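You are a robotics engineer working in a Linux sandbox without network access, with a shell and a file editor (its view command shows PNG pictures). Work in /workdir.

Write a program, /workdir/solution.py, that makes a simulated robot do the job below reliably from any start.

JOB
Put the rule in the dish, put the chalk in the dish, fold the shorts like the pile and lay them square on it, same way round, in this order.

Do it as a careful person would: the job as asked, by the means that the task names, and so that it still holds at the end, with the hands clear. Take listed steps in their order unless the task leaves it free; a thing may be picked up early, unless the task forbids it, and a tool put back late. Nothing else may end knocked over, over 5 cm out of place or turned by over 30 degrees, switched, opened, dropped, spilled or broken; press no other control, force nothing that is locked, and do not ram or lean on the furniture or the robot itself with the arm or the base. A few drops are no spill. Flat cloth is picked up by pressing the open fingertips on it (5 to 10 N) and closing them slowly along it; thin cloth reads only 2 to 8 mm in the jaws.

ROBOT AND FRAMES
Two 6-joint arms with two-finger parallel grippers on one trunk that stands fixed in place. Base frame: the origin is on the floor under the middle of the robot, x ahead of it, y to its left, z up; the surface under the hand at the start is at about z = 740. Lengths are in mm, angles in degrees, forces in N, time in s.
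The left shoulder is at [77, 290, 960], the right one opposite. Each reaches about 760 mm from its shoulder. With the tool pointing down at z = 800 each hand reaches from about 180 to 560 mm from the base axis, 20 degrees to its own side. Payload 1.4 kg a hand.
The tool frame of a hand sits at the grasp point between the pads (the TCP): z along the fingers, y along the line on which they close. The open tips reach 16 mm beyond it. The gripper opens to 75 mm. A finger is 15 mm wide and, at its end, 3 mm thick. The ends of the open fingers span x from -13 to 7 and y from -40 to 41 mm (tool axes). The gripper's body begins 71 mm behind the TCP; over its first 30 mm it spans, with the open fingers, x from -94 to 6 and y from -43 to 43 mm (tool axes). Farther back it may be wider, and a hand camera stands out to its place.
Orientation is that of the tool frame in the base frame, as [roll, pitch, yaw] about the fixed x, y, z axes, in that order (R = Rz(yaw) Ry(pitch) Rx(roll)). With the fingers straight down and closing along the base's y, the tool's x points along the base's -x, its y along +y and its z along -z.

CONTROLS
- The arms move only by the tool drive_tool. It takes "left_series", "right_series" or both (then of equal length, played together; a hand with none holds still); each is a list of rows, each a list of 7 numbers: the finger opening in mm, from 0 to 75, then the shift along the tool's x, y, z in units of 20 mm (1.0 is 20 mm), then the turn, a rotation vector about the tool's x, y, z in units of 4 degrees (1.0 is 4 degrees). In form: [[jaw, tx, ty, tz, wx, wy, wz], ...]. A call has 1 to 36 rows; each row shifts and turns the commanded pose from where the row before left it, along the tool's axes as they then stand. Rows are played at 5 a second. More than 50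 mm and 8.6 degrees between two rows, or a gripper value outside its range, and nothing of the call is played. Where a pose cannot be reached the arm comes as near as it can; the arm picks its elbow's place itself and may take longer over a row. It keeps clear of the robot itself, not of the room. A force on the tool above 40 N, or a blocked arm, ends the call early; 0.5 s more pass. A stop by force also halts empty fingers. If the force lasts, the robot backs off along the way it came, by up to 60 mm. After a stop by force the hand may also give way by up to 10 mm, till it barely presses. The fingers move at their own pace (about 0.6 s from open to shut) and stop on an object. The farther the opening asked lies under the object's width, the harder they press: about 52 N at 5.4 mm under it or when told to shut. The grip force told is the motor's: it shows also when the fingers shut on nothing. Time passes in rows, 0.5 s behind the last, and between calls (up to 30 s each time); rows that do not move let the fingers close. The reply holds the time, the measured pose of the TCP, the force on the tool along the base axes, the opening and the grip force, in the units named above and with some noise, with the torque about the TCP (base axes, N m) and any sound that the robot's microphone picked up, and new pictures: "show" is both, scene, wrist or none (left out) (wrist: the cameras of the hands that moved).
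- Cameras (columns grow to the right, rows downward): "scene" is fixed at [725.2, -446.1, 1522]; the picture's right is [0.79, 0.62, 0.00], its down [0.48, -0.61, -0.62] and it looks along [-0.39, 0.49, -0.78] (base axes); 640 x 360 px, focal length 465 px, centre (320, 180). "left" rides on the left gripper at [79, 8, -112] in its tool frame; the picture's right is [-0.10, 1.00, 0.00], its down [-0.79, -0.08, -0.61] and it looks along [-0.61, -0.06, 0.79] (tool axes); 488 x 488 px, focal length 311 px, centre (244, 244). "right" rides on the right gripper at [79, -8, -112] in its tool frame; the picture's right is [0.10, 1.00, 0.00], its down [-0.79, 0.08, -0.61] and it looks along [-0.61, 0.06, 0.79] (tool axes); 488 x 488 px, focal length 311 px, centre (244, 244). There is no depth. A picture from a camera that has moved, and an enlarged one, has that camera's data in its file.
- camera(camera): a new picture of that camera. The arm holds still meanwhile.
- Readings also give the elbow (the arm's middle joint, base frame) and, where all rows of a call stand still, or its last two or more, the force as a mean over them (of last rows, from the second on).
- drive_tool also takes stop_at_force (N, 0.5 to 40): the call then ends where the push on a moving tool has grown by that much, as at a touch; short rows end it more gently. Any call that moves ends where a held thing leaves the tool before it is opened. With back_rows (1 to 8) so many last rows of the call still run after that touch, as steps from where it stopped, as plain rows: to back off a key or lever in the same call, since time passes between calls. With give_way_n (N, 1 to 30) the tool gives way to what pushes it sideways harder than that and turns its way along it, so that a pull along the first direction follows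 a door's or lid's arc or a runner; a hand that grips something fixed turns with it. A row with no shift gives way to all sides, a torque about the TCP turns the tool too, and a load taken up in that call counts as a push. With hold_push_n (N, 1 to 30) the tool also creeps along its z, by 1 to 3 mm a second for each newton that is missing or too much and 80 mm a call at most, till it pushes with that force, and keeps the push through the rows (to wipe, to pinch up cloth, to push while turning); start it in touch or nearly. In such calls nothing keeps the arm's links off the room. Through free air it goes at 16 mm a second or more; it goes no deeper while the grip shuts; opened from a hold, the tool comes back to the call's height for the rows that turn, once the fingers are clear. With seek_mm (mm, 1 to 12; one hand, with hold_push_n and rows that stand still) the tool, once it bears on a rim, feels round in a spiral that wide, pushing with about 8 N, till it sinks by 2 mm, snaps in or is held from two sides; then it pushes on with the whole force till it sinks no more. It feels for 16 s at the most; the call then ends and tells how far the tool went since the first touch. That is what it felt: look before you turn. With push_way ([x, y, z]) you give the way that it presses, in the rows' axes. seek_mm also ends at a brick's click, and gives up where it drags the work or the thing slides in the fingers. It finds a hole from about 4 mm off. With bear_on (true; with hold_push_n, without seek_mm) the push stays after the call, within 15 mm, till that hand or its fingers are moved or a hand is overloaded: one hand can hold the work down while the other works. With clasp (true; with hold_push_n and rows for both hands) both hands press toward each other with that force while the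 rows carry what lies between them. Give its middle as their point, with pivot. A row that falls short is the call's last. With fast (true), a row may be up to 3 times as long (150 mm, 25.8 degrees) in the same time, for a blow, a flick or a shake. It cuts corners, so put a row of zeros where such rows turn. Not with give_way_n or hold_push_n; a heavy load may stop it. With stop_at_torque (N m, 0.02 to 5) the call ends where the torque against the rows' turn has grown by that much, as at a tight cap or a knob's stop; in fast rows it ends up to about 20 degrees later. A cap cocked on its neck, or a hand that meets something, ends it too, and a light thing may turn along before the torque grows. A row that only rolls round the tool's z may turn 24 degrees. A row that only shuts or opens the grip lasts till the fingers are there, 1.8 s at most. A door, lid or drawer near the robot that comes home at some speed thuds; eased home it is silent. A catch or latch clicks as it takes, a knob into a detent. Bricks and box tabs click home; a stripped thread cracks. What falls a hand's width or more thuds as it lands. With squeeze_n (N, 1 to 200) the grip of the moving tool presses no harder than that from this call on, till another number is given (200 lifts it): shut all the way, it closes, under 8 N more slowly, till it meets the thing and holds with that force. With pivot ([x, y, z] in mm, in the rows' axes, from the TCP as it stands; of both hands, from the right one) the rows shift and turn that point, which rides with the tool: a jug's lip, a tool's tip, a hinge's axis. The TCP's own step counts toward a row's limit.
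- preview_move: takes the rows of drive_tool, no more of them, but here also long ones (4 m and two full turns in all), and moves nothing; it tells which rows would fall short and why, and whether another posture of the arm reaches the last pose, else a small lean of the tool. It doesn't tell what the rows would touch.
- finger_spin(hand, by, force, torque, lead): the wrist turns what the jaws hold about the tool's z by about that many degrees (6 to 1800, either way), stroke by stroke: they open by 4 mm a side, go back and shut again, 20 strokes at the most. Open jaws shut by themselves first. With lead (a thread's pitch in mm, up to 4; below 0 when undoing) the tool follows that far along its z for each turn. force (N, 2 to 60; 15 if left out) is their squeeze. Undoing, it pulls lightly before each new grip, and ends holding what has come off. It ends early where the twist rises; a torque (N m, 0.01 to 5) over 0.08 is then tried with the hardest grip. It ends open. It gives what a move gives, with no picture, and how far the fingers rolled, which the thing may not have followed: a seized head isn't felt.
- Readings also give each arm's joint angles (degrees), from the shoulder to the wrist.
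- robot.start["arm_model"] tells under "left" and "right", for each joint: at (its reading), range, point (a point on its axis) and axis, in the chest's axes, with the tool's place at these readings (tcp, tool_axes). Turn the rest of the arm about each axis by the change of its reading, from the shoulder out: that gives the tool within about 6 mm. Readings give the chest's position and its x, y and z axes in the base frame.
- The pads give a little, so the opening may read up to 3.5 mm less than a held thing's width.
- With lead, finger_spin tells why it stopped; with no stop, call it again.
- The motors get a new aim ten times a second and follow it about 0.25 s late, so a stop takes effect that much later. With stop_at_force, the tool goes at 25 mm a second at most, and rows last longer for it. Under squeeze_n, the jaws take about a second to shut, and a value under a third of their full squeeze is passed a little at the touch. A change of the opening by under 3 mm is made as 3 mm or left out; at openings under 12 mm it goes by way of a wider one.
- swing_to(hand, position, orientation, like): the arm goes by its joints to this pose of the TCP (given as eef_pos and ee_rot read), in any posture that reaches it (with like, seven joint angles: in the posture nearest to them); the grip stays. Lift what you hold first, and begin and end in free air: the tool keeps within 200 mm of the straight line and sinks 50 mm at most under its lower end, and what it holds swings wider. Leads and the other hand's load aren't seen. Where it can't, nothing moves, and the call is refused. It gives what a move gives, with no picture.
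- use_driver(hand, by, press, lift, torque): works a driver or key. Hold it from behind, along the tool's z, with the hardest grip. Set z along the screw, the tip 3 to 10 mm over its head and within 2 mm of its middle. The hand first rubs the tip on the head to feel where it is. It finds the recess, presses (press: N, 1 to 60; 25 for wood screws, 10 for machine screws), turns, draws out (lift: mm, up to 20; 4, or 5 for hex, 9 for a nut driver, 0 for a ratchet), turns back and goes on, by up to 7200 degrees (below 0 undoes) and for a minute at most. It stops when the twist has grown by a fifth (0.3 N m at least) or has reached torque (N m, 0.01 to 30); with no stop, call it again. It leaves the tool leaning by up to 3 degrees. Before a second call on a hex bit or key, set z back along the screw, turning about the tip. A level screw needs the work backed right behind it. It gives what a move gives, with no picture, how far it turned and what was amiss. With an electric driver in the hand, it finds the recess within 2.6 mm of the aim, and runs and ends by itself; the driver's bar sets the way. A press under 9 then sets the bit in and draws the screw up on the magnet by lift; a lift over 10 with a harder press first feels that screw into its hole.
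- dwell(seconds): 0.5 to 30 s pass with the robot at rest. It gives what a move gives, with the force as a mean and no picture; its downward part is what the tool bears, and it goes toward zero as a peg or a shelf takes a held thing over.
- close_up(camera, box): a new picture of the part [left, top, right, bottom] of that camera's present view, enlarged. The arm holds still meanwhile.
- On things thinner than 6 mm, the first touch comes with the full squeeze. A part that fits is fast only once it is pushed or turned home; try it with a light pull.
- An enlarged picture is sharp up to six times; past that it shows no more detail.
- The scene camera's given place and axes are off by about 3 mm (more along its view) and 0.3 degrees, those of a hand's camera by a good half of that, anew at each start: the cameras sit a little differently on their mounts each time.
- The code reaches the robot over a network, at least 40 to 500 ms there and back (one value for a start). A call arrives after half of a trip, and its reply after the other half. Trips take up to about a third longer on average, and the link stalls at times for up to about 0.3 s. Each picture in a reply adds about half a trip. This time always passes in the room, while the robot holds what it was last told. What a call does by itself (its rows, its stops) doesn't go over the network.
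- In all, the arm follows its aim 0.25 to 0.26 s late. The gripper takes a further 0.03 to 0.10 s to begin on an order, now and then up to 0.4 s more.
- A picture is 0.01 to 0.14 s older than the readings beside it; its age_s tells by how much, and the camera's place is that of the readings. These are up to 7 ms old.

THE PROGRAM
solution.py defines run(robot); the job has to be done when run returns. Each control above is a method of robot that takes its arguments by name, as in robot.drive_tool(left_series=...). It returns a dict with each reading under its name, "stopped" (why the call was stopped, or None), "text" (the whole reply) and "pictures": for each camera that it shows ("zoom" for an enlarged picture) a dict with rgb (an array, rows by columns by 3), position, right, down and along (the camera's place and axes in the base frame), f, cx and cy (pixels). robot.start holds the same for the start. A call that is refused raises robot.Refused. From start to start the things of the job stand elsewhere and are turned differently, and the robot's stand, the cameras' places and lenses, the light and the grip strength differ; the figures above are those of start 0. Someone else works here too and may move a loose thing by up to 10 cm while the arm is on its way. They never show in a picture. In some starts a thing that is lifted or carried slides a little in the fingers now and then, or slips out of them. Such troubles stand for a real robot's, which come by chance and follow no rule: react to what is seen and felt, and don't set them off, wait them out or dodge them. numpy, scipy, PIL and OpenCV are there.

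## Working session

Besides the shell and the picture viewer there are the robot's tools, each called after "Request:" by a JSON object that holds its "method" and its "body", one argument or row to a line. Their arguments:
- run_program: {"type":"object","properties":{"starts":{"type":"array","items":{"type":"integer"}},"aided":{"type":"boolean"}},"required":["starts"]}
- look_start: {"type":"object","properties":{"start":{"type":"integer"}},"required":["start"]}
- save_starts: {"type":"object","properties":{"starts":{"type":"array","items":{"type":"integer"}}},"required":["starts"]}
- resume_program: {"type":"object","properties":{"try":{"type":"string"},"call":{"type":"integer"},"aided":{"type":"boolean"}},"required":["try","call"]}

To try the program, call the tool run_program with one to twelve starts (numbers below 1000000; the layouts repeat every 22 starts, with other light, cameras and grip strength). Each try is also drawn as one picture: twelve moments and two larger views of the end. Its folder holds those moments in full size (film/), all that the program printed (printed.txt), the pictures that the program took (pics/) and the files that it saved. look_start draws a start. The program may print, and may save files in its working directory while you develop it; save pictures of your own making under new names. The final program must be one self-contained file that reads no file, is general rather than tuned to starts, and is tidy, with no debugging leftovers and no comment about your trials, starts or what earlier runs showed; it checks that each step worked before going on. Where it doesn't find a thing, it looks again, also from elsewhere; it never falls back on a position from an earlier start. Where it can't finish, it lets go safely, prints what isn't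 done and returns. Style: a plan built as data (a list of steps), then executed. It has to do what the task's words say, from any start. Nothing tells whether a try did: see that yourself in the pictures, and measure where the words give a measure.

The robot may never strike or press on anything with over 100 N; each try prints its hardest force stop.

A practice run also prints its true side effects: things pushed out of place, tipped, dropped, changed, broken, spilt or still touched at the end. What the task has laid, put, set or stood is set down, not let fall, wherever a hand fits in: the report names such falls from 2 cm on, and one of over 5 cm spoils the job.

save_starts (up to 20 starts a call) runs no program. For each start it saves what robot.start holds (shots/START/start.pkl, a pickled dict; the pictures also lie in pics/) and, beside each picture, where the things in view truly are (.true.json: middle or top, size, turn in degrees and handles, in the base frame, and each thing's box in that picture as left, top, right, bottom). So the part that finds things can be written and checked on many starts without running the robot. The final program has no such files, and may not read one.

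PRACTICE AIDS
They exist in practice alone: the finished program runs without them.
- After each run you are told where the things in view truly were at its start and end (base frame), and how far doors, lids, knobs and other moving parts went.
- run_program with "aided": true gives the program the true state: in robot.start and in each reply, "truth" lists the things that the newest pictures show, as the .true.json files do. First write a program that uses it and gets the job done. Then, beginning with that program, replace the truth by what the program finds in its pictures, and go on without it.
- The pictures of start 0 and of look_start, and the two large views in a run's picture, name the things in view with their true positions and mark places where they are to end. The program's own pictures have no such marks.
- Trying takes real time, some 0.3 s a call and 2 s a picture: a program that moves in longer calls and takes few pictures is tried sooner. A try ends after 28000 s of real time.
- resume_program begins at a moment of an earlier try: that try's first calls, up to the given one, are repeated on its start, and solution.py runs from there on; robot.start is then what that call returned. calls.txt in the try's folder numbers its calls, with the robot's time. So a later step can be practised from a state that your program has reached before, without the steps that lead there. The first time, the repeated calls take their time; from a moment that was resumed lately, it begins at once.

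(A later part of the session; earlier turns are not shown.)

View /workdir/view/s.png

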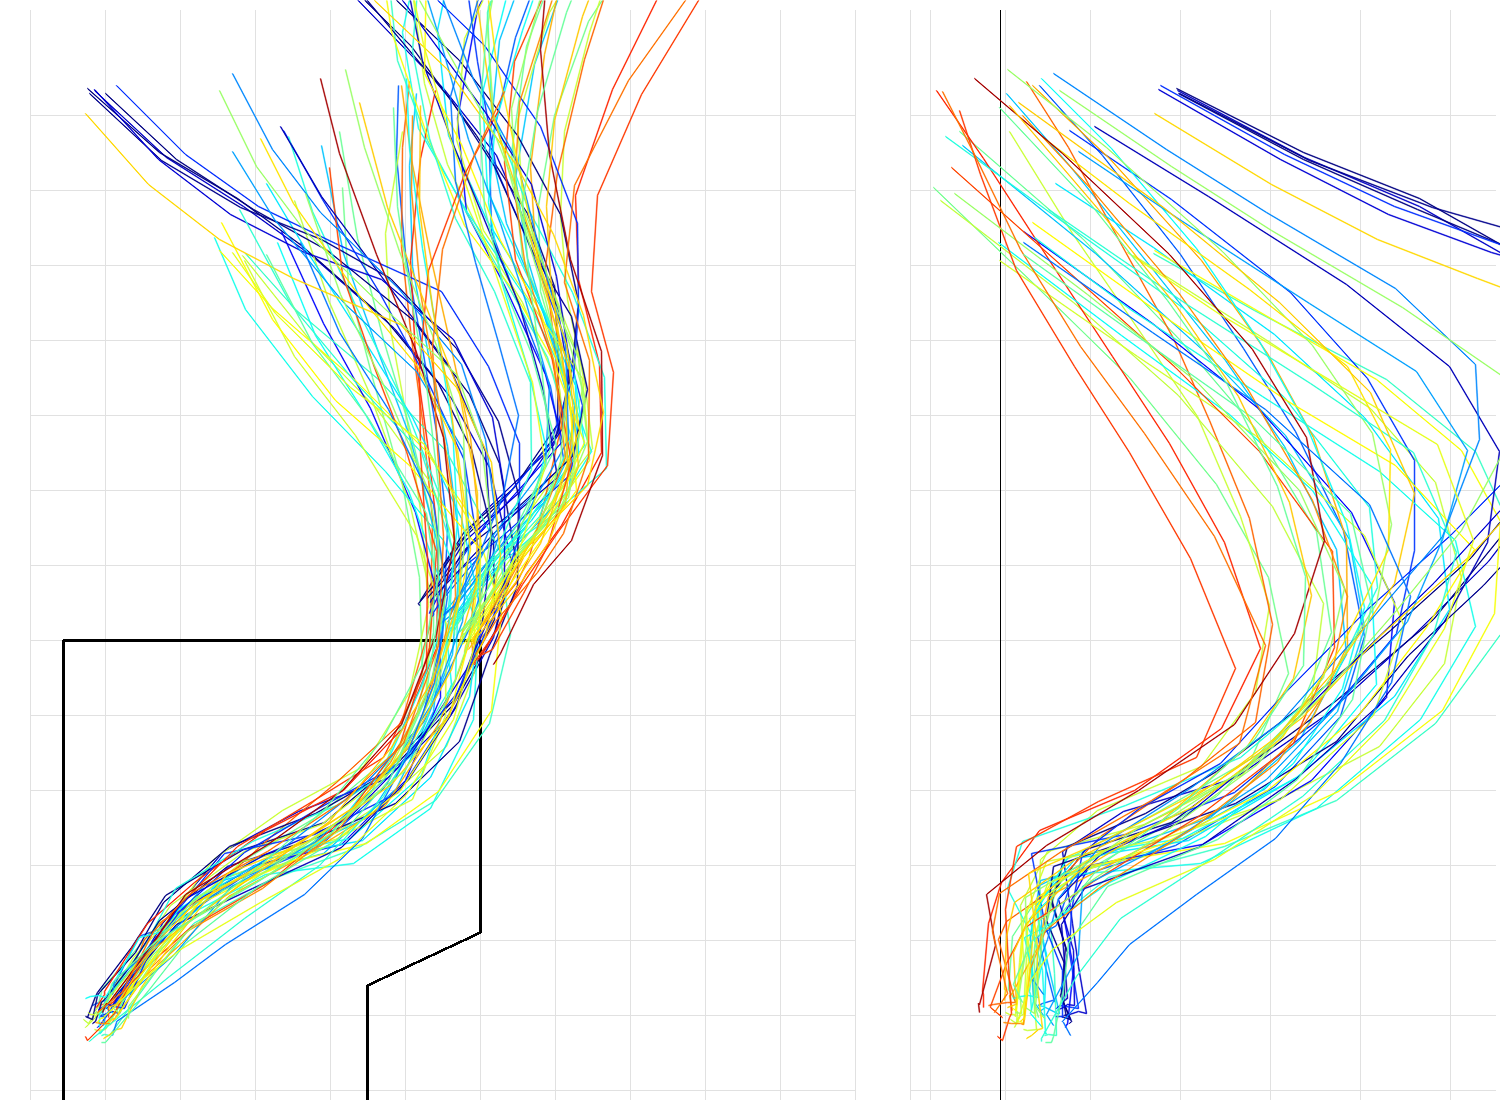

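```bash
cd /workdir && cat src/*.py > solution.py && python3 dev/lint.py solution.py; wc -l solution.py; cat src/g_pile.py; cat src/h_plan.py
```

```text
unused local .0 in genexpr
unused local .0 in genexpr
unused local .0 in genexpr
unused local .0 in genexpr
unused local .0 in genexpr
unused local .0 in genexpr
unused local .0 in genexpr
unused local .0 in genexpr
unused local .0 in genexpr
unused local .0 in genexpr
unused local .0 in genexpr
unused local balls in look
unused local first in play
unused local step in move
unused local thing in spot
unused local z in spot
unused local sights in find
unused local .0 in genexpr
unused local .0 in genexpr
unused local .0 in genexpr
unused local lower_finger in fold_lengthwise
unused local frame in grips
unused local tips in grips
unused local out in lifted
unused local up in lifted
unused local way in lifted
unused local arc in over
unused local .0 in genexpr
unused local legs in fold_across
unused local ahead in grips
unused local height in grips
unused local roll in grips
unused local jaw in grips
unused local .0 in genexpr
unused local .0 in genexpr
unused local diagonal in watch_folded
unused local .0 in genexpr
unused globals {'run'}
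unused methods []
unused attrs set()
long [] 1292
1291 solution.py
# ---------------------------------------------------------------- the pile
# Folded shorts have their frame where spine and waistband meet; u and v point away from them.

Pile = namedtuple('Pile', 'frame length top')


def straight_edges(shorts, spine=230):
    """That much of the spine of folded shorts, and the edge of their waistband."""
    return [straight([-spine, 0], [-12, 0]), straight([0, -12], [0, 12 - shorts.side(shorts.waist - 15)])]


def measure_pile(job):
    """Finds the pile: where its top pair lies, which way round, and how long it is folded."""
    hands, height, sights = job.hands, TABLE + 24, []

    def outline():
        return next((patch for patch in patches(sights, height)
                     if job.frame.local(patch.mean(0))[1] < -job.shorts.width - 50), None)

    for target in ((430, -750), (430, -600), (620, -700), (280, -820)):
        sights += hands.look_at('right', raised(target, height), [-130, 30, 380])
        if outline() is not None:
            break
    else:
        raise Failed('the pile is not to be seen')
    for way in np.array([[1, 1], [1, -1], [-1, -1], [-1, 1]]):
        corner = outline()[(outline() @ way).argmax()]
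        sights += hands.look_at('right', raised(corner - 40 * way, height), raised([-60, 40] - 50 * way, 360))
    middle, _, angle = cv2.minAreaRect(outline().astype(np.float32))
    # The folded pair leaves one corner of its rectangle empty: beside the waistband, away from the spine.
    frame = min((Frame(middle, wrap(angle + turn)) for turn in range(0, 360, 90)),
                key=lambda frame: (frame.local(outline()) @ [1, -1]).max())
    if abs(wrap(frame.angle - job.frame.angle)) > 45:
        raise Failed('the pile is turned too far for the shorts to be laid on it the same way round')
    frame = frame.moved(*frame.local(outline()).max(0))
    for edge, offset in (([-130, -30], [-30, -100]), ([-30, -90], [-140, 0]), ([-40, -40], [-100, -90])):
        sights += hands.look_at('right', raised(frame.world(edge), height), raised(offset @ frame.axes, 330))
    frame, _, height = track(sights, frame, straight_edges(job.shorts), height - 4, rise=1.5, least_slope=.05)
    local = frame.local(outline())
    job.pile = Pile(frame.moved(3, 6, 1.3), 3 - np.median(local[outward(local)[:, 0] < -.9, 0]), height + 11)


def watch_folded(job, slant, trust, above=340):
    """Brings the frame of the towed shorts up to date, and tells how unsure it is.

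    They swing more than they stretch, so trust is given along and across their diagonal of this slant.
    """
    hands, diagonal = job.hands, Frame([0, 0], slant)
    target, base = job.frame.world([-50, -60]), hands.arms['left'].base
    place = base + (target - base) * min(560 / norm(target - base), .9)
    sights = hands.look_at('left', raised(target, TABLE), raised(place - target, above)) + hands.look('scene')
    edges = [tuple(map(diagonal.local, edge)) for edge in straight_edges(job.shorts, 150)]
    frame, unsure, _ = track(sights, job.frame.moved(turn=slant), edges, TABLE + 9, doubt=4., rise=3., trust=trust)
    job.frame = frame.moved(turn=-slant)
    return unsure


def locate_folded(job):
    """Finds the folded shorts, and makes sure that they are as long as those on the pile."""
    tip = job.hands.pose('right').tip
    for above in (340, 440, 260):
        unsure = watch_folded(job, heading(-job.frame.local(tip)), (40., 40., 5.), above)
        if unsure[:2].max() < 15 and abs(28 - job.frame.local(tip)[0] - job.pile.length) < 40:
            return
    raise Failed('the shorts do not lie folded like the pile')


def plan_tow(start, angle, grip, goal, base):
    """The way of a grip that tows folded shorts like a trailer into the goal frame: its points and their turn.

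    grip is the place of the grip in the frame of the shorts. The pull sways to either side to steer them,
    but a wide sway, or one toward the end, warps them more than it turns them.
    """
    corners = np.array([[0, 0], [-280, 0], [-280, -290], [0, -200]])
    progress = np.linspace(goal.local(start)[1], grip[1], 31)
    climb = np.diff(np.interp(progress, [-145, -65], [TRAILER_CLIMB, 0]))
    late = np.interp(progress[1:], [-230, -170], [1, 0])

    def tow(choice):
        length, sways = choice[0] / 30, np.interp(np.linspace(0, 4, 30), range(5), choice[1:])
        aside = np.sin(np.radians(sways))
        turns = climb + np.degrees(length * aside / (1 + .8 * aside ** 2) / TRAILER_LENGTH)
        pulls = np.radians(angle + np.cumsum(turns) - turns / 2 + heading(grip) + TRAILER_SKEW + sways)
        points = start + length * np.cumsum(np.c_[np.cos(pulls), np.sin(pulls)], axis=0)
        return points, angle + np.cumsum(turns), sways

    def faults(choice):
        points, angles, sways = tow(choice)
        misses = Frame(points[-1], angles[-1]).world(corners - grip) - goal.world(corners)
        u, v = goal.local(points).T
        foul = np.maximum(HEM_CLEARANCE - u, 0) * np.interp(v, [-70, -30, 10, 50], [0, 1, 1, 0])
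        return np.r_[misses.ravel(), foul / 4, np.maximum(norm(points - base) - TOW_REACH, 0) / 2,
                     choice[1:] / 14, np.diff(choice[1:]) / 20, late * sways * np.sqrt(choice[0]) / 90]

    first = np.r_[norm(goal.world(grip) - start) + 1, np.zeros(5)]
    return tow(least_squares(faults, first, bounds=([0] + [-55] * 5, [2000] + [55] * 5), x_scale=10.).x)[:2]


def tow_station(job, point, angle):
    """The pose of the towing hand at a point of its way: high enough to lift the crease over the pile's edge."""
    height = np.interp(-job.pile.frame.local(point)[1], [-190, -40, 120, 230],
                       [TABLE + 28, TABLE + 95, TABLE + 95, job.pile.top + 28])
    return dict(right=job.hands.arms['right'].reach(raised(point, height), angle - 88, 12, 55,
                                                    short=40, floor=height + 10, room=5))


def lay_on_pile(job):
    """Tows the folded shorts by the outer end of their crease up onto the pile, stretch by stretch."""
    hands, pile, swing = job.hands, job.pile.frame, 0.
    tip = hands.pose('right').tip
    grips = [job.frame.local(tip)]
    for _ in range(20):
        swing = max(swing, wrap(job.frame.angle - pile.angle))
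        goal = pile.moved(*TOW_AIM).moved(v=-TOW_WARP * swing)
        slant = heading(-np.mean(grips, 0))
        grip = Frame([0, 0], slant).world([-norm(np.mean(grips, 0)) - 4, 0])
        points, angles = plan_tow(tip[:2], heading(job.frame.origin - tip[:2]) - slant, grip, goal,
                                  hands.arms['right'].base)
        pace = norm(points[1] - points[0])
        is_last = pace * len(points) < 70
        end = (len(points) if is_last else int(min(70 / pace, len(points) / 2))) - 1
        stations = [tow_station(job, points[index], angles[index]) for index in range(end, -1, -int(20 / pace) - 1)]
        carry(hands, stations[::-1], 22.)
        if is_last:
            hands.settle(**stations[0])
            hands.move(dict(right=[backed(hands.aimed('right'), 0, 5, 40)]), rest=3)
            hands.withdraw('right')
            hands.park(*SIDES)
            return
        tip = hands.pose('right').tip
        angle = heading(Frame(points[end], angles[end]).world(-grip) - tip[:2]) - slant
        drawn_up = max(tip[2] - TABLE - 50, 0) / 2      # lifted cloth spans less ground
        job.frame = Frame(tip[:2], angle).moved(*grip * (drawn_up / norm(grip) - 1))
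        if norm(job.frame.origin - pile.origin) > 110:
            watch_folded(job, slant, (8., 10., 3.))
            if tip[2] < TABLE + 45:
                grips.append(job.frame.local(tip))
    raise Failed('the shorts do not get onto the pile')


def check_pile(job):
    """Makes sure that the shorts lie square on the pile. Seen aslant across them, their edges hide those below."""
    pile, height, sights = job.pile.frame, job.pile.top + 14, []
    for edge, offset in (([-130, -40], [0, -200]), ([-40, -100], [-200, 0]), ([-60, -60], [-170, -170])):
        sights += job.hands.look_at('right', raised(pile.world(edge), height), raised(offset @ pile.axes, 260))
    job.hands.park('right')
    frame, unsure, _ = track(sights, pile, straight_edges(job.shorts), height, rise=3., least_slope=.4)
    job.frame = frame.moved(6, 4, 2.2)      # seen so, the edges seem to lie this far within
    corners = [[0, 0], [-job.pile.length, 0], [0, -job.shorts.width]]
    if unsure[:2].max() > 15 or np.abs(pile.local(job.frame.world(corners)) - corners).max() > 33:
        raise Failed('the shorts do not lie square on the pile')


# ---------------------------------------------------------------- the plan

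Step = namedtuple('Step', 'words action arguments', defaults=[()])

PLAN = [
    Step('look the table over', survey),
    Step('put the rule in the dish', put_in_dish, (RULE, True)),
    Step('put the chalk in the dish', put_in_dish, (CHALK, False)),
    Step('make room at the side of the shorts', make_room),
    Step('fold the shorts lengthwise', fold_lengthwise),
    Step('check that fold', locate_halved),
    Step('measure the pile', measure_pile),
    Step('make way for the tow', make_way),
    Step('fold the shorts across', fold_across),
    Step('check that fold', locate_folded),
    Step('lay the shorts on the pile', lay_on_pile),
    Step('check the pile', check_pile),
    Step('check the dish', check_dish),
]


def let_go(hands):
    """Sets down whatever is held, and takes the hands away."""
    for side in SIDES:
        try:
            if hands.holds(side):
                hands.touch(side, 4)
                hands.grip(side, min(hands.arms[side].width + 25, 75))
            if hands.pose(side).tip[2] < TABLE + 120:
                hands.withdraw(side)
        except (Failed, hands.robot.Refused) as trouble:
            print(f'The {side} hand is not clear: {trouble}')


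def run(robot):
    job = Job(robot)
    for index, step in enumerate(PLAN):
        try:
            step.action(job, *step.arguments)
        except (Failed, robot.Refused) as trouble:
            print(f'Stopped, because {trouble}. Not done: ' + '; '.join(step.words for step in PLAN[index:]) + '.')
            let_go(job.hands)
            return
    print('The job is done.')
```

```bash
cd /workdir && cat dev/t76.py; echo -----; cat dev/t78.py; echo -----; cat dev/judge.py; echo ----; cat dev/j058.txt; ls runs | tail -30
```

```text
exec(open('/workdir/dev/off.py').read())
R=pickle.load(open('/workdir/dev/t74.pkl','rb'))
lat=lambda p:(p[0]-p[1])/2**.5
rows=[]
for r in R:
    n=r['run'].split('/')[-1]; s=int(n.split('start')[1]); rows.append([s%22,int(n[:3]),lat(r['F']),r['sw'],r['R'],r['ang'],*r['pile'],lat(r['pe']),r['end']])
for s,(dish,rule,chalk,own,pile) in eval(open('/workdir/dev/j058.txt').read()).items():
    f=Frame(pile[:2],pile[2]+90).moved(139,158.5); P=f.local(np.array(own,float)); d=P[4]-P[2]; F=(P[2]+P[3])/2+196*d/norm(d)
    rows.append([s%22,58,lat(F),np.nan,norm(f.world([-250,-250])-[77,-290]),f.angle,*f.origin,np.nan,np.nan])
A=np.array(rows); np.save('/workdir/dev/t76.npy',A)
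for l in sorted(set(A[:,0]),key=lambda l:A[A[:,0]==l,4].mean()):
    B=A[A[:,0]==l]; print('layout %2d R %d ang %3d pile %d %d sw %4.0f |'%(l,*B[:,4:8].mean(0),np.nanmean(B[:,3]) if np.isfinite(B[:,3]).any() else 0),' '.join('%d:%+d(%s)'%(b[1],b[2],'%+d'%b[8] if b[8]==b[8] else '?') for b in B))
-----
import numpy as np
A=np.load('/workdir/dev/t76.npy'); lat=lambda p:(p[0]-p[1])/2**.5
for r in A:
    if r[3]!=r[3]: B=A[(A[:,0]==r[0])&np.isfinite(A[:,3])]; r[3]=B[:,3].mean() if len(B) else 28
AIM={54:(-2,-12),55:(5,-17),56:(-1,-11),57:(0,7),58:(0,7)}
aim=np.array([lat(np.array(AIM[int(r[1])])-[0,.5*r[3]*(r[1]>=57)]) for r in A])
Rl={l:A[A[:,0]==l,4].mean() for l in set(A[:,0])}; R=np.array([Rl[l] for l in A[:,0]])
X=dict(sw=A[:,3]-40,h=np.maximum(R-640,0),h620=np.maximum(R-620,0),ang=A[:,5],new=A[:,1]>=56,now=A[:,1]>=57,py=A[:,7]+620,px=A[:,6]-580)
def fit(y,keys,m):
    M=np.c_[np.ones(len(y)),np.array([X[k] for k in keys],float).T][m]; c=np.linalg.lstsq(M,y[m],rcond=None)[0]; s=(y[m]-M@c).std(); se=s*np.sqrt(np.diag(np.linalg.inv(M.T@M)))
    print(m.sum(),{k:'%.2f+-%.2f'%(x,e) for k,x,e in zip(['1']+keys,c,se)},'sd %.1f -> %.1f'%(y[m].std(),s))
y=A[:,2]-aim
for m in (A[:,1]>0,):
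    for ks in (['sw'],['sw','h'],['sw','h620'],['sw','ang'],['sw','h','ang'],['sw','px','py','ang']): fit(y,ks+['new','now'],m)
print('raw, present settings')
for ks in (['sw'],['h'],['sw','h'],['sw','h620'],['ang'],['ang','py'],['sw','px','py','ang']): fit(A[:,2],ks,A[:,1]>=57)
-----
exec(open('/workdir/dev/off.py').read())
# start: dish(x,y,yaw) rule(x,y,yaw) chalk(x,y,yaw) own corners + neck (xy), pile (x,y,yaw)
D=eval(open(sys.argv[1]).read())
for s,(dish,rule,chalk,own,pile) in D.items():
    f=Frame(pile[:2],pile[2]+90).moved(139,158.5); O=f.local(np.array(own,float)); d=Frame(dish[:2],dish[2]+90); m=[]
    for t,p in ((RULE,rule),(CHALK,chalk)):
        c=d.local(Frame(p[:2],p[2]).world(np.array([[1,1],[1,-1],[-1,1],[-1,-1]])*[t.length/2,t.width/2])); m.append(int((np.array([85,60])-np.abs(c)).min()))
    print(s,'dish margins',m,'| own',O.round().astype(int).tolist(),'| out: waist %.0f spine(neck) %.0f hem %.0f'%(O[:,0].max(),O[4,1],-317-O[:,1].min()))
----
{308:((311,161,-105),(300,140,164),(321,185,-17),[[437,-916],[456,-930],[523,-811],[517,-803],[510,-616]],(391,-780,-86)),
309:((302,200,-68),(310,178,22),(299,227,-157),[[506,-868],[519,-903],[599,-779],[579,-794],[595,-602]],(454,-746,-94)),
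310:((293,205,-95),(287,183,-5),(298,229,-4),[[553,-855],[567,-887],[621,-763],[608,-772],[598,-582]],(474,-754,-83)),
311:((281,158,-112),(273,136,157),(293,183,159),[[475,-917],[491,-953],[559,-841],[546,-855],[551,-661]],(414,-811,-84)),
312:((315,178,-119),(304,159,150),(332,195,-30),[[475,-925],[485,-955],[567,-834],[557,-830],[565,-640]],(429,-788,-95)),
313:((287,146,-92),(284,125,-2),(289,172,178),[[570,-933],[587,-959],[632,-853],[625,-858],[615,-665]],(495,-812,-82)),
314:((286,237,-90),(284,215,-179),(295,261,180),[[492,-862],[500,-893],[578,-772],[564,-777],[580,-585]],(446,-730,-95)),
315:((242,111,-93),(253,88,-3),(275,136,-2),[[516,-963],[532,-973],[607,-853],[593,-884],[600,-689]],(457,-823,-87)),
316:((354,227,-69),(360,205,21),(345,246,21),[[506,-868],[526,-906],[593,-784],[582,-769],[579,-587]],(456,-749,-89)),
317:((298,225,-97),(294,204,173),(304,247,173),[[548,-874],[574,-888],[641,-759],[637,-761],[616,-571]],(497,-740,-84)),
318:((304,177,-68),(309,159,22),(295,201,22),[[580,-908],[595,-943],[667,-823],[659,-810],[651,-627]],(522,-780,-82)),
319:((268,128,-81),(277,109,8),(271,155,-171),[[439,-946],[453,-978],[522,-849],[515,-852],[502,-660]],(382,-818,-83))}
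056_start63
056_start7
056_start9
057_start199
057_start202
057_start203
057_start205
057_start206
057_start209
057_start210
057_start211
057_start212
057_start216
057_start217
057_start218
058_start308
058_start309
058_start310
058_start311
058_start312
058_start313
058_start314
058_start315
058_start316
058_start317
058_start318
058_start319
059_start206
060_start206
061_start206
```

```bash
cd /workdir && python3 dev/t76.py; python3 dev/t78.py; python3 dev/judge.py dev/j058.txt; sed -n 1,80p src/a_head.py
```

```text
layout 18 R 485 ang  -7 pile 646 -457 sw   50 | 54:-7(+0) 55:-16(+0) 55:-4(+0) 57:-5(+1)
layout  6 R 580 ang  -5 pile 598 -584 sw   49 | 55:-19(+3) 56:-4(+2) 58:-20(?)
layout  1 R 600 ang  -4 pile 603 -597 sw   47 | 55:-21(-1) 57:-17(+0) 58:-17(?)
layout 13 R 603 ang  -1 pile 613 -573 sw   39 | 55:-7(-4) 57:-14(+0)
layout 17 R 612 ang  -3 pile 500 -653 sw   33 | 54:-30(+0) 54:+5(+0) 55:+1(+6) 56:-19(-1)
layout 12 R 617 ang -17 pile 606 -709 sw   67 | 54:-40(-6) 54:-46(-2) 55:-45(-3) 55:-44(-1) 56:-33(+0) 56:-39(-3) 57:-1(-4)
layout  8 R 621 ang   1 pile 592 -588 sw   39 | 54:-36(+0) 55:-19(+1) 57:-29(+1) 58:-18(?)
layout 16 R 623 ang  -6 pile 610 -628 sw   48 | 56:-26(+1)
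layout  4 R 624 ang  -5 pile 581 -642 sw   45 | 55:-33(+2) 56:-41(+1) 57:-2(+1) 58:-18(?)
layout  0 R 625 ang   4 pile 518 -612 sw    0 | 58:-9(?)
layout  9 R 635 ang   6 pile 618 -567 sw   34 | 54:-8(+1) 56:-10(+1) 58:-5(?)
layout 19 R 641 ang   2 pile 525 -639 sw   32 | 54:-23(+5) 56:+3(+6) 57:+0(+5)
layout 20 R 641 ang   2 pile 542 -634 sw   28 | 54:-7(+0) 57:-14(-3)
layout  2 R 643 ang   7 pile 592 -579 sw   28 | 54:-13(+0) 58:-6(?)
layout 21 R 658 ang   5 pile 584 -617 sw   36 | 54:-13(+3) 54:-24(+4) 56:+7(+5)
layout  3 R 663 ang   6 pile 535 -638 sw   26 | 55:+9(-2) 58:+14(?)
layout 14 R 664 ang  -5 pile 600 -678 sw   53 | 56:-28(+0) 57:-10(+4)
layout 11 R 668 ang   7 pile 500 -643 sw   25 | 56:+8(+1) 57:+4(+4) 58:+5(?)
layout  7 R 685 ang   3 pile 587 -657 sw   37 | 56:-10(+1) 57:+17(+0) 58:+13(?)
layout 10 R 688 ang   8 pile 637 -603 sw   40 | 55:-18(+0) 58:+18(?)
layout  5 R 701 ang   8 pile 610 -635 sw   42 | 57:-1(+8) 58:+15(?)
60 {'1': '-27.87+-2.32', 'sw': '-0.91+-0.12', 'new': '8.62+-3.96', 'now': '5.16+-4.01'} sd 17.5 -> 11.2
60 {'1': '-29.63+-2.11', 'sw': '-0.82+-0.11', 'h': '0.31+-0.08', 'new': '6.96+-3.55', 'now': '3.84+-3.59'} sd 17.5 -> 10.0
60 {'1': '-30.95+-2.24', 'sw': '-0.75+-0.12', 'h620': '0.22+-0.06', 'new': '6.52+-3.60', 'now': '4.51+-3.61'} sd 17.5 -> 10.1
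60 {'1': '-27.22+-2.35', 'sw': '-0.64+-0.25', 'ang': '0.49+-0.41', 'new': '8.24+-3.93', 'now': '4.74+-3.98'} sd 17.5 -> 11.1
60 {'1': '-31.51+-2.30', 'sw': '-1.26+-0.27', 'h': '0.43+-0.10', 'ang': '-0.88+-0.48', 'new': '6.99+-3.46', 'now': '4.06+-3.50'} sd 17.5 -> 9.7
60 {'1': '-27.50+-2.40', 'sw': '-0.83+-0.49', 'px': '0.03+-0.08', 'py': '0.00+-0.04', 'ang': '0.28+-0.59', 'new': '8.86+-4.04', 'now': '4.31+-4.03'} sd 17.5 -> 11.0
raw, present settings
24 {'1': '-4.70+-2.61', 'sw': '-0.33+-0.26'} sd 13.2 -> 12.7
24 {'1': '-11.64+-2.18', 'h': '0.46+-0.08'} sd 13.2 -> 8.6
24 {'1': '-11.64+-2.11', 'sw': '-0.22+-0.17', 'h': '0.45+-0.08'} sd 13.2 -> 8.4
24 {'1': '-14.15+-2.27', 'sw': '-0.07+-0.17', 'h620': '0.36+-0.06'} sd 13.2 -> 8.0
24 {'1': '-5.15+-2.42', 'ang': '0.94+-0.38'} sd 13.2 -> 11.8
24 {'1': '-4.89+-2.22', 'ang': '0.98+-0.35', 'py': '-0.10+-0.05'} sd 13.2 -> 10.8
24 {'1': '-5.12+-2.17', 'sw': '0.11+-0.65', 'px': '0.06+-0.11', 'py': '-0.12+-0.06', 'ang': '1.25+-0.74'} sd 13.2 -> 10.4
308 dish margins [17, 21] | own [[-103, -297], [-85, -313], [-9, -199], [-15, -190], [-9, -3]] | out: waist -9 spine(neck) -3 hem -4
309 dish margins [21, 22] | own [[-79, -277], [-63, -311], [8, -181], [-11, -198], [-8, -5]] | out: waist 8 spine(neck) -5 hem -6
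310 dish margins [18, 24] | own [[-73, -268], [-63, -302], [6, -185], [-8, -193], [5, -3]] | out: waist 6 spine(neck) -3 hem -15
311 dish margins [21, 20] | own [[-89, -270], [-77, -308], [2, -203], [-12, -216], [13, -24]] | out: waist 13 spine(neck) -24 hem -9
312 dish margins [21, 25] | own [[-81, -291], [-69, -320], [2, -192], [-8, -189], [-16, 1]] | out: waist 2 spine(neck) 1 hem 3
313 dish margins [20, 22] | own [[-82, -289], [-68, -317], [-9, -218], [-17, -222], [0, -30]] | out: waist 0 spine(neck) -30 hem -0
314 dish margins [20, 25] | own [[-82, -286], [-71, -316], [-4, -189], [-17, -195], [-18, -2]] | out: waist -4 spine(neck) -2 hem -1
315 dish margins [10, 15] | own [[-87, -301], [-72, -312], [9, -196], [-6, -227], [11, -32]] | out: waist 11 spine(neck) -32 hem -5
316 dish margins [20, 28] | own [[-91, -278], [-72, -317], [-3, -196], [-13, -181], [-13, 1]] | out: waist -3 spine(neck) 1 hem -0
317 dish margins [21, 26] | own [[-102, -297], [-78, -314], [2, -192], [-2, -194], [-3, -3]] | out: waist 2 spine(neck) -3 hem -3
318 dish margins [20, 23] | own [[-99, -293], [-89, -330], [-1, -221], [-8, -207], [10, -25]] | out: waist 10 spine(neck) -25 hem 13
319 dish margins [16, 22] | own [[-98, -292], [-88, -326], [-4, -206], [-11, -208], [-1, -16]] | out: waist -1 spine(neck) -16 hem 9
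"""Puts the rule and the chalk in the dish, folds the shorts like the pile and lays them on it.

Lengths are in mm. Angles of hands and things are in degrees, joint angles in radians. All
poses are true poses in the base frame: the arms' joint offsets are found first, from pictures.
"""
from collections import namedtuple
from itertools import product

import cv2
import numpy as np
from scipy.ndimage import binary_fill_holes, gaussian_filter1d
from scipy.optimize import least_squares, minimize
from scipy.spatial import cKDTree
from scipy.spatial.transform import Rotation

TABLE = 740.                   # height of the table top
WORKSPACE = np.array([[120., -1100.], [960., 520.]])
PLATE = (180., 885.)           # the robot's mounting plate, with a margin: below this x and this z
FINGER = 16.                   # how far the fingertips reach beyond the TCP
UP = np.array([0., 0., 1.])
SIDES = ('left', 'right')

Pose = namedtuple('Pose', 'tip axes jaw')
Thing = namedtuple('Thing', 'name hues dimmest length width height')

RULE = Thing('rule', (38, 62), .15, 125., 16., 22.)
CHALK = Thing('chalk', (200, 245), .15, 75., 22., 22.)
DISH = Thing('dish', (0, 34), .28, 170., 120., 28.)      # dimmer orange is only its reflection on the robot
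CLOTH_HUES = (62, 125)
DISH_FLOOR = 4.                # above the table
GRIP_HEIGHT = 6.               # of the fingertips above a small thing's foot
FINGER_ROOM = 34.              # that a finger needs between the shorts and the dish
TOW_ROOM = 500.                # that a tow needs between the spine of the shorts and that of the pile
TOW_REACH = 695.               # how far from its foot an arm can hold cloth with the hand leaning out
TRAILER_LENGTH = 195.          # towed shorts follow the grip like a trailer of this length,
TRAILER_SKEW = 8.              # which runs straight when pulled by this much off their diagonal,
TRAILER_CLIMB = -6.2           # and turns by this much as it climbs the pile
TOW_AIM = 0., 7., -1.5         # shift and turn from the pile's frame that make up for the give of the cloth
TOW_WARP = .5                  # for each degree of their widest swing, the shorts trail this much farther behind
HEM_CLEARANCE = -45.           # the grip crosses the pile's spine this near its end, so the hems miss that corner
EDGE_BITE = dict(left=41, right=44)      # cloth between the open fingers; more of it rolls up as they close
FOLDING_PLACE = (445, -28), -5     # with the crotch here and so turned, both hands reach both sides of the fold
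CARRY_HEIGHT = 45.             # by which a small thing is lifted

# Poses in free air, as fingertip x, y, z and yaw, pitch, roll. The survey's bend each joint both ways.
PARKED = dict(left=(290, 300, 1000, 0, 12, 0), right=(270, -600, 980, -50, 12, 0))
SURVEY = dict(
    left=[(290, 30, 1040, 25, -35, -45), (260, 10, 1070, 50, -15, -30), (290, -40, 1070, -65, 25, 30),
          (310, 20, 840, -50, 40, -30), (430, -40, 920, -145, -35, 35), (560, 70, 870, -115, 30, 40),
          (450, 110, 1060, -130, 5, 25), (300, 250, 990, -95, 30, 25)],
    right=[(280, -360, 950, -10, 0, 20), (260, -20, 880, -5, 5, -15), (250, -160, 940, 110, -35, -35),
           (520, -210, 870, 90, 5, 0), (410, -380, 940, 90, -25, -25), (510, -380, 1060, 95, 10, -30),
           (500, -220, 980, -80, 0, 15), (350, -260, 960, -115, -20, 40)])


class Failed(Exception):
    """A step that cannot be finished."""


# ---------------------------------------------------------------- geometry

def wrap(angle, full=360.):
    return (angle + full / 2) % full - full / 2


def heading(vector):
    return np.degrees(np.arctan2(vector[1], vector[0]))


def norm(vectors):
    return np.linalg.norm(vectors, axis=-1)


def raised(points, z):
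    """Points of the plan at height z."""
    points = np.asarray(points, float)
    return np.concatenate([points, np.broadcast_to(z, points.shape[:-1])[..., None]], -1)


def tool_axes(yaw, pitch=0., roll=0.):
```

```bash
cd /workdir && cat src/f_cloth.py; cat dev/t74.py; cat dev/e27.py; cat dev/mk.sh
```

```text
# ---------------------------------------------------------------- folding

# A place of the left side seam, how far the hand is turned there, and where that part of the shorts lies.
Grip = namedtuple('Grip', 'along yaw frame')


def pinch(hands, side, force, highest):
    """Presses the open fingertips on cloth, unless they land on something higher, and closes them along it."""
    hands.touch(side, force)
    if hands.pose(side).tip[2] > highest:
        return False
    hands.grip(side, 0, 5, squeeze_n=20, **hands.pressing(side, force))
    return hands.holds(side)


def carry(hands, stations, step):
    """Moves hands that hold cloth through stations (a pose for each), and makes sure that they still do."""
    sides = list(stations[0])
    for pace in (step, step / 2, step / 2):
        stopped = hands.move({side: [station[side] for station in stations] for side in sides}, pace)
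        if not all(hands.holds(side, .3) for side in sides):
            raise Failed('the cloth has slipped out of the fingers')
        if not stopped:
            return
        gaps = [sum(norm(station[side].tip - hands.pose(side).tip) for side in sides) for station in stations]
        stations = stations[np.argmin(gaps):]
    raise Failed('the cloth is held back')


def stroke(hands, side, start, shift):
    """Slides cloth over the table, by pressing open fingertips on it at the frame start."""
    pose = hands.arms[side].reach(raised(start.origin, TABLE + 18), start.angle, jaw=75, level=20.)
    hands.travel(**{side: backed(pose, 30, 60)})
    hands.settle(**{side: pose})
    goal = hands.pose(side).tip[:2] + shift
    hands.touch(side, 8)
    for _ in range(4):
        rest = goal - hands.pose(side).tip[:2]
        if rest @ shift < 3 * norm(shift):
            break
        hands.move({side: [shifted(hands.aimed(side), rest)]}, 6., **hands.pressing(side, 8))
    hands.move({side: [Pose(hands.pose(side).tip + 10 * UP, hands.aimed(side).axes, None)]}, 15.)
    hands.withdraw(side)


def seam_place(job, side, inset=0.):
    """The frame at the place of the left side seam that a hand is to take, or that far within."""
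    along, yaw, frame = job.grips[side]
    return frame.moved(along, job.shorts.side(along), yaw).moved(v=-inset)


def locate_grip(job, side, sights, off):
    """Fits a grip to its corner of the shorts, which is off by about that much, and keeps it in the hand's reach."""
    shorts, frame = job.shorts, job.grips[side].frame
    best = dict(left=shorts.hem + 55, right=shorts.waist - 72)[side]
    near = norm(shorts.points - [best, shorts.side(best)]) < 150
    frame = track(sights, frame, [(shorts.points[near], shorts.normals[near])], TABLE + 4, first_gate=off + 15,
                  trust=(off, off, off / 6))[0]
    for along, yaw in product(np.arange(best, 0, -4 * np.sign(best)), (0, 10, 20)):
        job.grips[side] = Grip(along, yaw, frame)
        place = seam_place(job, side, 10)
        lean = job.hands.arms[side].lean(raised(place.origin, TABLE + 18), place.angle, 30, -2,
                                         level=30., floor=TABLE + 28)
        if lean and lean[1] <= 0:
            return


def gap_to_dish(job):
    """How far the dish stands from the place of the left hand."""
    corners = np.array([[1, 1], [1, -1], [-1, -1], [-1, 1]]) * [DISH.length / 2, DISH.width / 2]
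    rim = job.places[DISH].world(np.linspace(corners, np.roll(corners, 1, 0), 40).reshape(-1, 2))
    rim = seam_place(job, 'left').local(rim)
    return rim[np.abs(rim[:, 0]) < 25, 1].min(initial=np.inf)


def make_room(job):
    """Finds the shorts anew, and slides them till both hands can get at their left side seam."""
    hands, shorts = job.hands, job.shorts
    for _ in range(7):
        hands.park(*SIDES)
        sights = look_at_corners(hands, job.frame.world(shorts.points))
        job.frame = track(sights, job.frame, [(shorts.points, shorts.normals)], TABLE + 4, first_gate=110)[0]
        job.places[DISH] = spot(sights, DISH) or job.places[DISH]
        for side in SIDES:
            job.grips[side] = Grip(0., 0., job.frame)
            locate_grip(job, side, sights, 30.)
        too_far, gap = shorts.waist - 112 - job.grips['right'].along, gap_to_dish(job)
        if too_far > 0:
            stroke(hands, 'left', job.frame.moved(-30, 75), -min(.6 * too_far + 10, 80) * job.frame.u)
        elif gap < FINGER_ROOM:
            stroke(hands, 'right', job.frame.moved(10, -70), (gap - FINGER_ROOM - 12) * job.frame.v)
        else:
            return
    raise Failed('the hands find no room at the side of the shorts')


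def take_edge(job, side, pitch):
    """Pinches up the left side seam. Tells how much cloth there is between the grip and the middle line."""
    hands = job.hands
    for more in (0, 0, 0, 11, 11):
        opening, depth = 56 + more, EDGE_BITE[side] + more

        def above():
            place = seam_place(job, side, depth - opening / 2)
            return hands.arms[side].reach(raised(place.origin, TABLE + 18), place.angle, pitch, -2, opening,
                                          level=30., floor=TABLE + 28)

        hands.travel(**{side: backed(above(), 30, 70, 75)})
        locate_grip(job, side, hands.look(side), 12.)
        hands.settle(**{side: above()})
        if pinch(hands, side, 7, TABLE + 14):
            hands.move({side: [backed(hands.aimed(side), 0, 25)]}, rest=2)
            if hands.holds(side, 1.5):
                return job.shorts.side(job.grips[side].along) - depth
        hands.grip(side, opening)
        hands.withdraw(side)
    raise Failed(f'the {side} hand gets no hold of the shorts')


def fold_lengthwise(job):
    """Lays the left half over the right half, by its side seam."""
    hands, shorts = job.hands, job.shorts
    span = {side: take_edge(job, side, pitch) for side, pitch in zip(SIDES, (-5, 30))}
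    slack = dict(left=(-9, 5, 0), right=(13, -1, 0))

    def grips(frame, places, left_roll, *right_lean):
        """The poses of both hands, at places (shift along the seam, v, height) in a frame."""
        tips = {side: raised(frame.world([job.grips[side].along + u, v]), TABLE + height)
                for side, (u, v, height) in places.items()}
        return {side: hands.arms[side].reach(tips[side], frame.angle + yaw, pitch, roll, short=100)
                for side, (yaw, pitch, roll) in zip(SIDES, ((0, 2, left_roll), right_lean))}

    def lifted(out, up, slope):
        """Both grips in one plane of that slope, the left one at these parts of its span."""
        way = np.array([0, np.cos(np.radians(slope)), np.sin(np.radians(slope))])
        return {side: span['left'] * np.array([0, out, up]) - (span['left'] - span[side]) * way for side in SIDES}

    def over(part):
        """That part of the way from above the middle line down to the right side seam."""
        arc = (1 + .4 * part * (1 - part)) * np.array([0, -part, 1 - part])
        return {side: (span[side] - 8) * arc + part * np.array(slack[side]) + 20 * UP for side in SIDES}

    # Lifting the seam slides the shorts to the left, where the left hand can follow them down again.
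    # The right hand is turned outward meanwhile, so that the seam cannot catch on its camera.
    goal = Frame(*FOLDING_PLACE)
    midway = Frame((job.frame.origin + goal.origin) / 2, (job.frame.angle + goal.angle) / 2)
    carry(hands, [grips(job.frame, lifted(1, .36, 20), -10, 18, 30, 0),
                  grips(midway, lifted(.85, .71, 45), -35, 24, 30, 0),
                  grips(goal, lifted(.63, .95, 62), -50, 28, 30, 0)], 30.)
    carry(hands, [grips(goal, over(part), -65, 28, 30, -5) for part in (0, .25, .5)], 25.)
    job.frame = track(hands.look(*SIDES, 'scene'), goal, [shorts.right_half()], TABLE + 4, first_gate=70)[0]
    carry(hands, [grips(job.frame, over(.75), -64, 24, 32, -15), grips(job.frame, over(1), -62, 20, 36, -25)], 15.)
    landing = grips(job.frame, over(1), -62, job.grips['right'].yaw + 4, 40, -25)
    hands.settle(**landing)

    # The strip that was in the jaws stands up: the open fingers stroke it outward and flat.
    lower_finger = dict(left=TABLE + 17, right=TABLE + 22)
    opened = {side: Pose(raised(pose.tip[:2], lower_finger[side] + 15 * abs(pose.axes[2, 1])), pose.axes, 30)
              for side, pose in landing.items()}
    hands.settle(**opened)
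    hands.move({side: [shifted(pose, -70 * job.frame.v), shifted(pose, -80 * job.frame.v, 30)]
                for side, pose in opened.items()}, 12.)
    hands.withdraw(*SIDES)
    hands.park(*SIDES)


def locate_halved(job):
    """Finds where the halved shorts lie, and makes sure that they are halved."""
    hands, shorts = job.hands, job.shorts
    sights = []
    for side, target, offset in (('right', [-120, -260], [60, 0]), ('right', [220, -170], [-120, -20]),
                                 ('left', [180, -20], [-100, 20]), ('left', [-100, -40], [40, 20])):
        sights += hands.look_at(side, raised(job.frame.world(target), TABLE), raised(offset @ job.frame.axes, 340))
        if target[0] * (side == 'right' or -1) > 0:
            hands.park(side)
    job.frame = track(sights, job.frame, [shorts.right_half()], TABLE + 4, first_gate=90)[0]
    outline = next((job.frame.local(patch) for patch in patches(sights, TABLE + 8)
                    if job.frame.local(patch.mean(0))[1] > -shorts.width), np.zeros((1, 2)))
    box = np.array([outline.min(0), outline.max(0)])
    if np.abs(box - [[shorts.hem, -shorts.width], [shorts.waist, 0]]).max() > 50:
        raise Failed('the shorts do not lie folded in half')


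def make_way(job):
    """Slides the halved shorts away from the pile, if they lie too near it to be towed onto it."""
    lack = TOW_ROOM + job.frame.local(job.pile.frame.origin)[1]
    if lack > 0:
        stroke(job.hands, 'left', job.frame.moved(120, -60), (lack + 50) * job.frame.v)
        job.hands.park('left')
        job.frame = job.frame.moved(0, .75 * (lack + 50), (lack + 50) / 10)
        locate_halved(job)


def fold_across(job):
    """Lifts the halved shorts by the crease till the legs hang, and lays them back on their legs."""
    hands, shorts, frame = job.hands, job.shorts, job.frame
    crease = shorts.waist - job.pile.length + 9
    legs = crease - shorts.hem
    places = dict(left=(crease + 3, -40), right=(crease - 3, 30 - shorts.side(crease)))
    pitch = dict(left=32, right=12)

    def grips(ahead, height, roll, jaw=None):
        return {side: hands.arms[side].reach(raised(frame.moved(u=ahead).world(places[side]), TABLE + height),
                                             frame.angle - 87, pitch[side], roll, jaw, level=1 + 20 * (roll == 0))
                for side in SIDES}

    hands.travel(**grips(0, 90, 0, 75))
    hands.settle(**grips(0, 28, 0))
    for side in SIDES:
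        for _ in range(3):
            if pinch(hands, side, 12, TABLE + 30):
                break
            hands.grip(side, 75)
            hands.settle(**{side: grips(0, 28, 0)[side]})
        else:
            raise Failed(f'the {side} hand gets no hold of the crease')
    carry(hands, [grips(ahead * legs, height * legs, roll)
                  for ahead, height, roll in ((.14, .3, 10), (.54, .7, 40), (.92, 1.06, 65))], 20.)
    carry(hands, [grips(ahead * legs, height * legs, roll)
                  for ahead, height, roll in ((.92, .93, 65), (.7, .75, 65), (.44, .5, 60), (.09, .14, 55))], 15.)
    hands.move(dict(left=[backed(hands.aimed('left'), 0, 5, 40)]), rest=3)
    hands.withdraw('left')
    # A first short pull takes up the slack for the tow.
    carry(hands, [dict(right=shifted(hands.aimed('right'), [-20, -20] @ frame.axes))], 15.)
    job.frame = frame.moved(shorts.waist - 25, -20)


exec(open('/workdir/dev/off.py').read())
import re,glob
def fold(t,f):
    P=f.local(np.array(t['own_corners']+[t['neck']])); d=P[4]-P[2]; d/=norm(d); return (P[2]+P[3])/2+196*d
R=[]
for d in sorted(sum([glob.glob('/workdir/runs/%s_start*'%a) for a in sys.argv[1:]],[])):
    txt=open(d+'/my.txt').read(); L=pickle.load(open(d+'/log.pkl','rb'))
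    try:
        a=int(re.search(r'checkpoint locate_folded call (\d+)',txt)[1]); b=int(re.search(r'checkpoint lay_on_pile call (\d+)',txt)[1])
        f=np.array(re.search(r'LAID.* pile F\((.*?)\)',txt)[1].split(),float); f=Frame(f[:2],f[2])
    except Exception: continue
    pe=np.array(re.search(r'pile est \[(.*?)\] (\S+)',txt)[1].split(),float)
    W=[]
    for m in re.finditer(r'track (\d+) F\((.*?)\) -> F\((.*?)\) sd \[(.*?)\] z (\S+)',txt):
        i=int(m[1])
        if a-2<=i<b:
            t=[x for x in L[i][2]['truth']+L[i-1][2]['truth'] if x['name']=='work shorts']
            if not t: continue
            e=f.local(np.array(m[3].split(),float)[:2]); F=fold(t[0],f); W.append((F,e-F,float(m[5]),t[0]['neck'][2]))
    tips=[(i,L[i][2]['true_tips']['right'][0],L[i][2]['right_gripper_width']) for i in range(a,b) if 'true_tips' in L[i][2] and 'right_series' in L[i][1]]
    i,tip,_=[x for x in tips if x[2]<20][-1]
    t=[x for k in range(b,len(L)) for x in L[k][2].get('truth',[]) if x['name']=='work shorts'][0]; F=fold(t,f)
    sw=max(float(x) for x in re.findall(r'tow \d+ grip .* angle (\S+) end',txt))-f.angle; end=float(re.findall(r'tow \d+ grip .* end (\S+)',txt)[-1])
    print('%-12s pile %4d %4d %3d R %d swing %2d planend %4.1f pe %s | tip %s F %s | last watch F %s err %s z %d/%d | errs %s'%(d.split('/')[-1],*f.origin,f.angle,norm(tip[:2]-[77,-290]),sw,end,pe.round().astype(int),f.local(tip).round().astype(int),F.round().astype(int),W[-1][0].round().astype(int),W[-1][1].round().astype(int),W[-1][2],W[-1][3],[w[1].round().astype(int).tolist() for w in W[-4:-1]]))
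    R.append(dict(run=d,pile=f.origin,ang=f.angle,R=norm(tip[:2]-[77,-290]),sw=sw,end=end,pe=pe,tip=f.local(tip),F=F,W=W))
pickle.dump(R,open('/workdir/dev/t74.pkl','wb'))
def pile_truth(job):
    p = job.hands.robot.truth['pile1']; return Frame(p['centre'][:2], p['yaw'] + 90).moved(139, 158.5)
def ints(a): return np.round(a).astype(int).tolist()
def report2(job):
    t = job.hands.robot.truth['work shorts']; P = np.array(t['own_corners'] + [t['neck']]); f = Frame(P[4, :2], heading(P[4] - P[2]) - 90)
    print('S2 result', f, 'corners', ints(f.local(np.array(t['corners']))), 'own', ints(f.local(P[:4])), 'top', t['top_z'])
def report4(job, tag):
    t = job.hands.robot.truth['work shorts']; f = pile_truth(job); g = job.pile.frame; P = np.array(t['own_corners'] + [t['neck']])
    print(tag, 'corners', ints(f.local(np.array(t['corners']))), 'own', ints(f.local(P)), 'z', ints(P[:, 2]), 'top', t['top_z'], '| seen', g.local(job.frame.origin), round(job.frame.angle - g.angle, 1), 'pile est', f.local(g.origin), round(g.angle - f.angle, 1), round(job.pile.length), 'pile', f)
_stroke = stroke
def stroke(hands, side, start, shift, *a):
    print('   need stroke', hands.robot.n(), side, start, shift, a); _stroke(hands, side, start, shift, *a)
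_plan_tow = plan_tow
def plan_tow(start, angle, grip, goal, base):
    p, a = _plan_tow(start, angle, grip, goal, base); job = _job[0]; pace = norm(p[1] - p[0]); c = 30 if pace * 30 < 70 else int(min(70 / pace, 15))
    print('   tow', job.hands.robot.n(), 'grip', grip, 'to go', round(pace * 30), 'angle', round(a[c - 1], 1), 'end', round(a[-1] - job.pile.frame.angle, 1)); return p, a
def setup(v): pass
def body(job):
    setup(variant('a'))
    for k in range(getattr(job, 'done', 0), len(PLAN)):
        step = PLAN[k]; name = step.action.__name__
        try: step.action(job, *step.arguments)
        finally:
            if name == 'check_pile':
                report4(job, 'LAID')
                job.hands.look_at('right', raised(job.pile.frame.world([-139, -158]), 780), [-40, 40, 400])
        job.done = k + 1
        if name in ('make_room', 'fold_lengthwise', 'fold_across'): snap(job, (480, -170, 750), 200)
        if name == 'lay_on_pile': snap(job, (*job.pile.frame.world([-130, -150]), 780), 200)
        if name == 'fold_lengthwise': report1(job)
        if name == 'fold_across': report2(job)
        print(name, job.frame, job.pile and job.pile[:3]); checkpoint(job, name)
#!/bin/bash
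cd /workdir; rm -f /tmp/variant_*; cat src/*.py dev/devlib.py "$@" > solution.py; python3 -m py_compile solution.py; date
```

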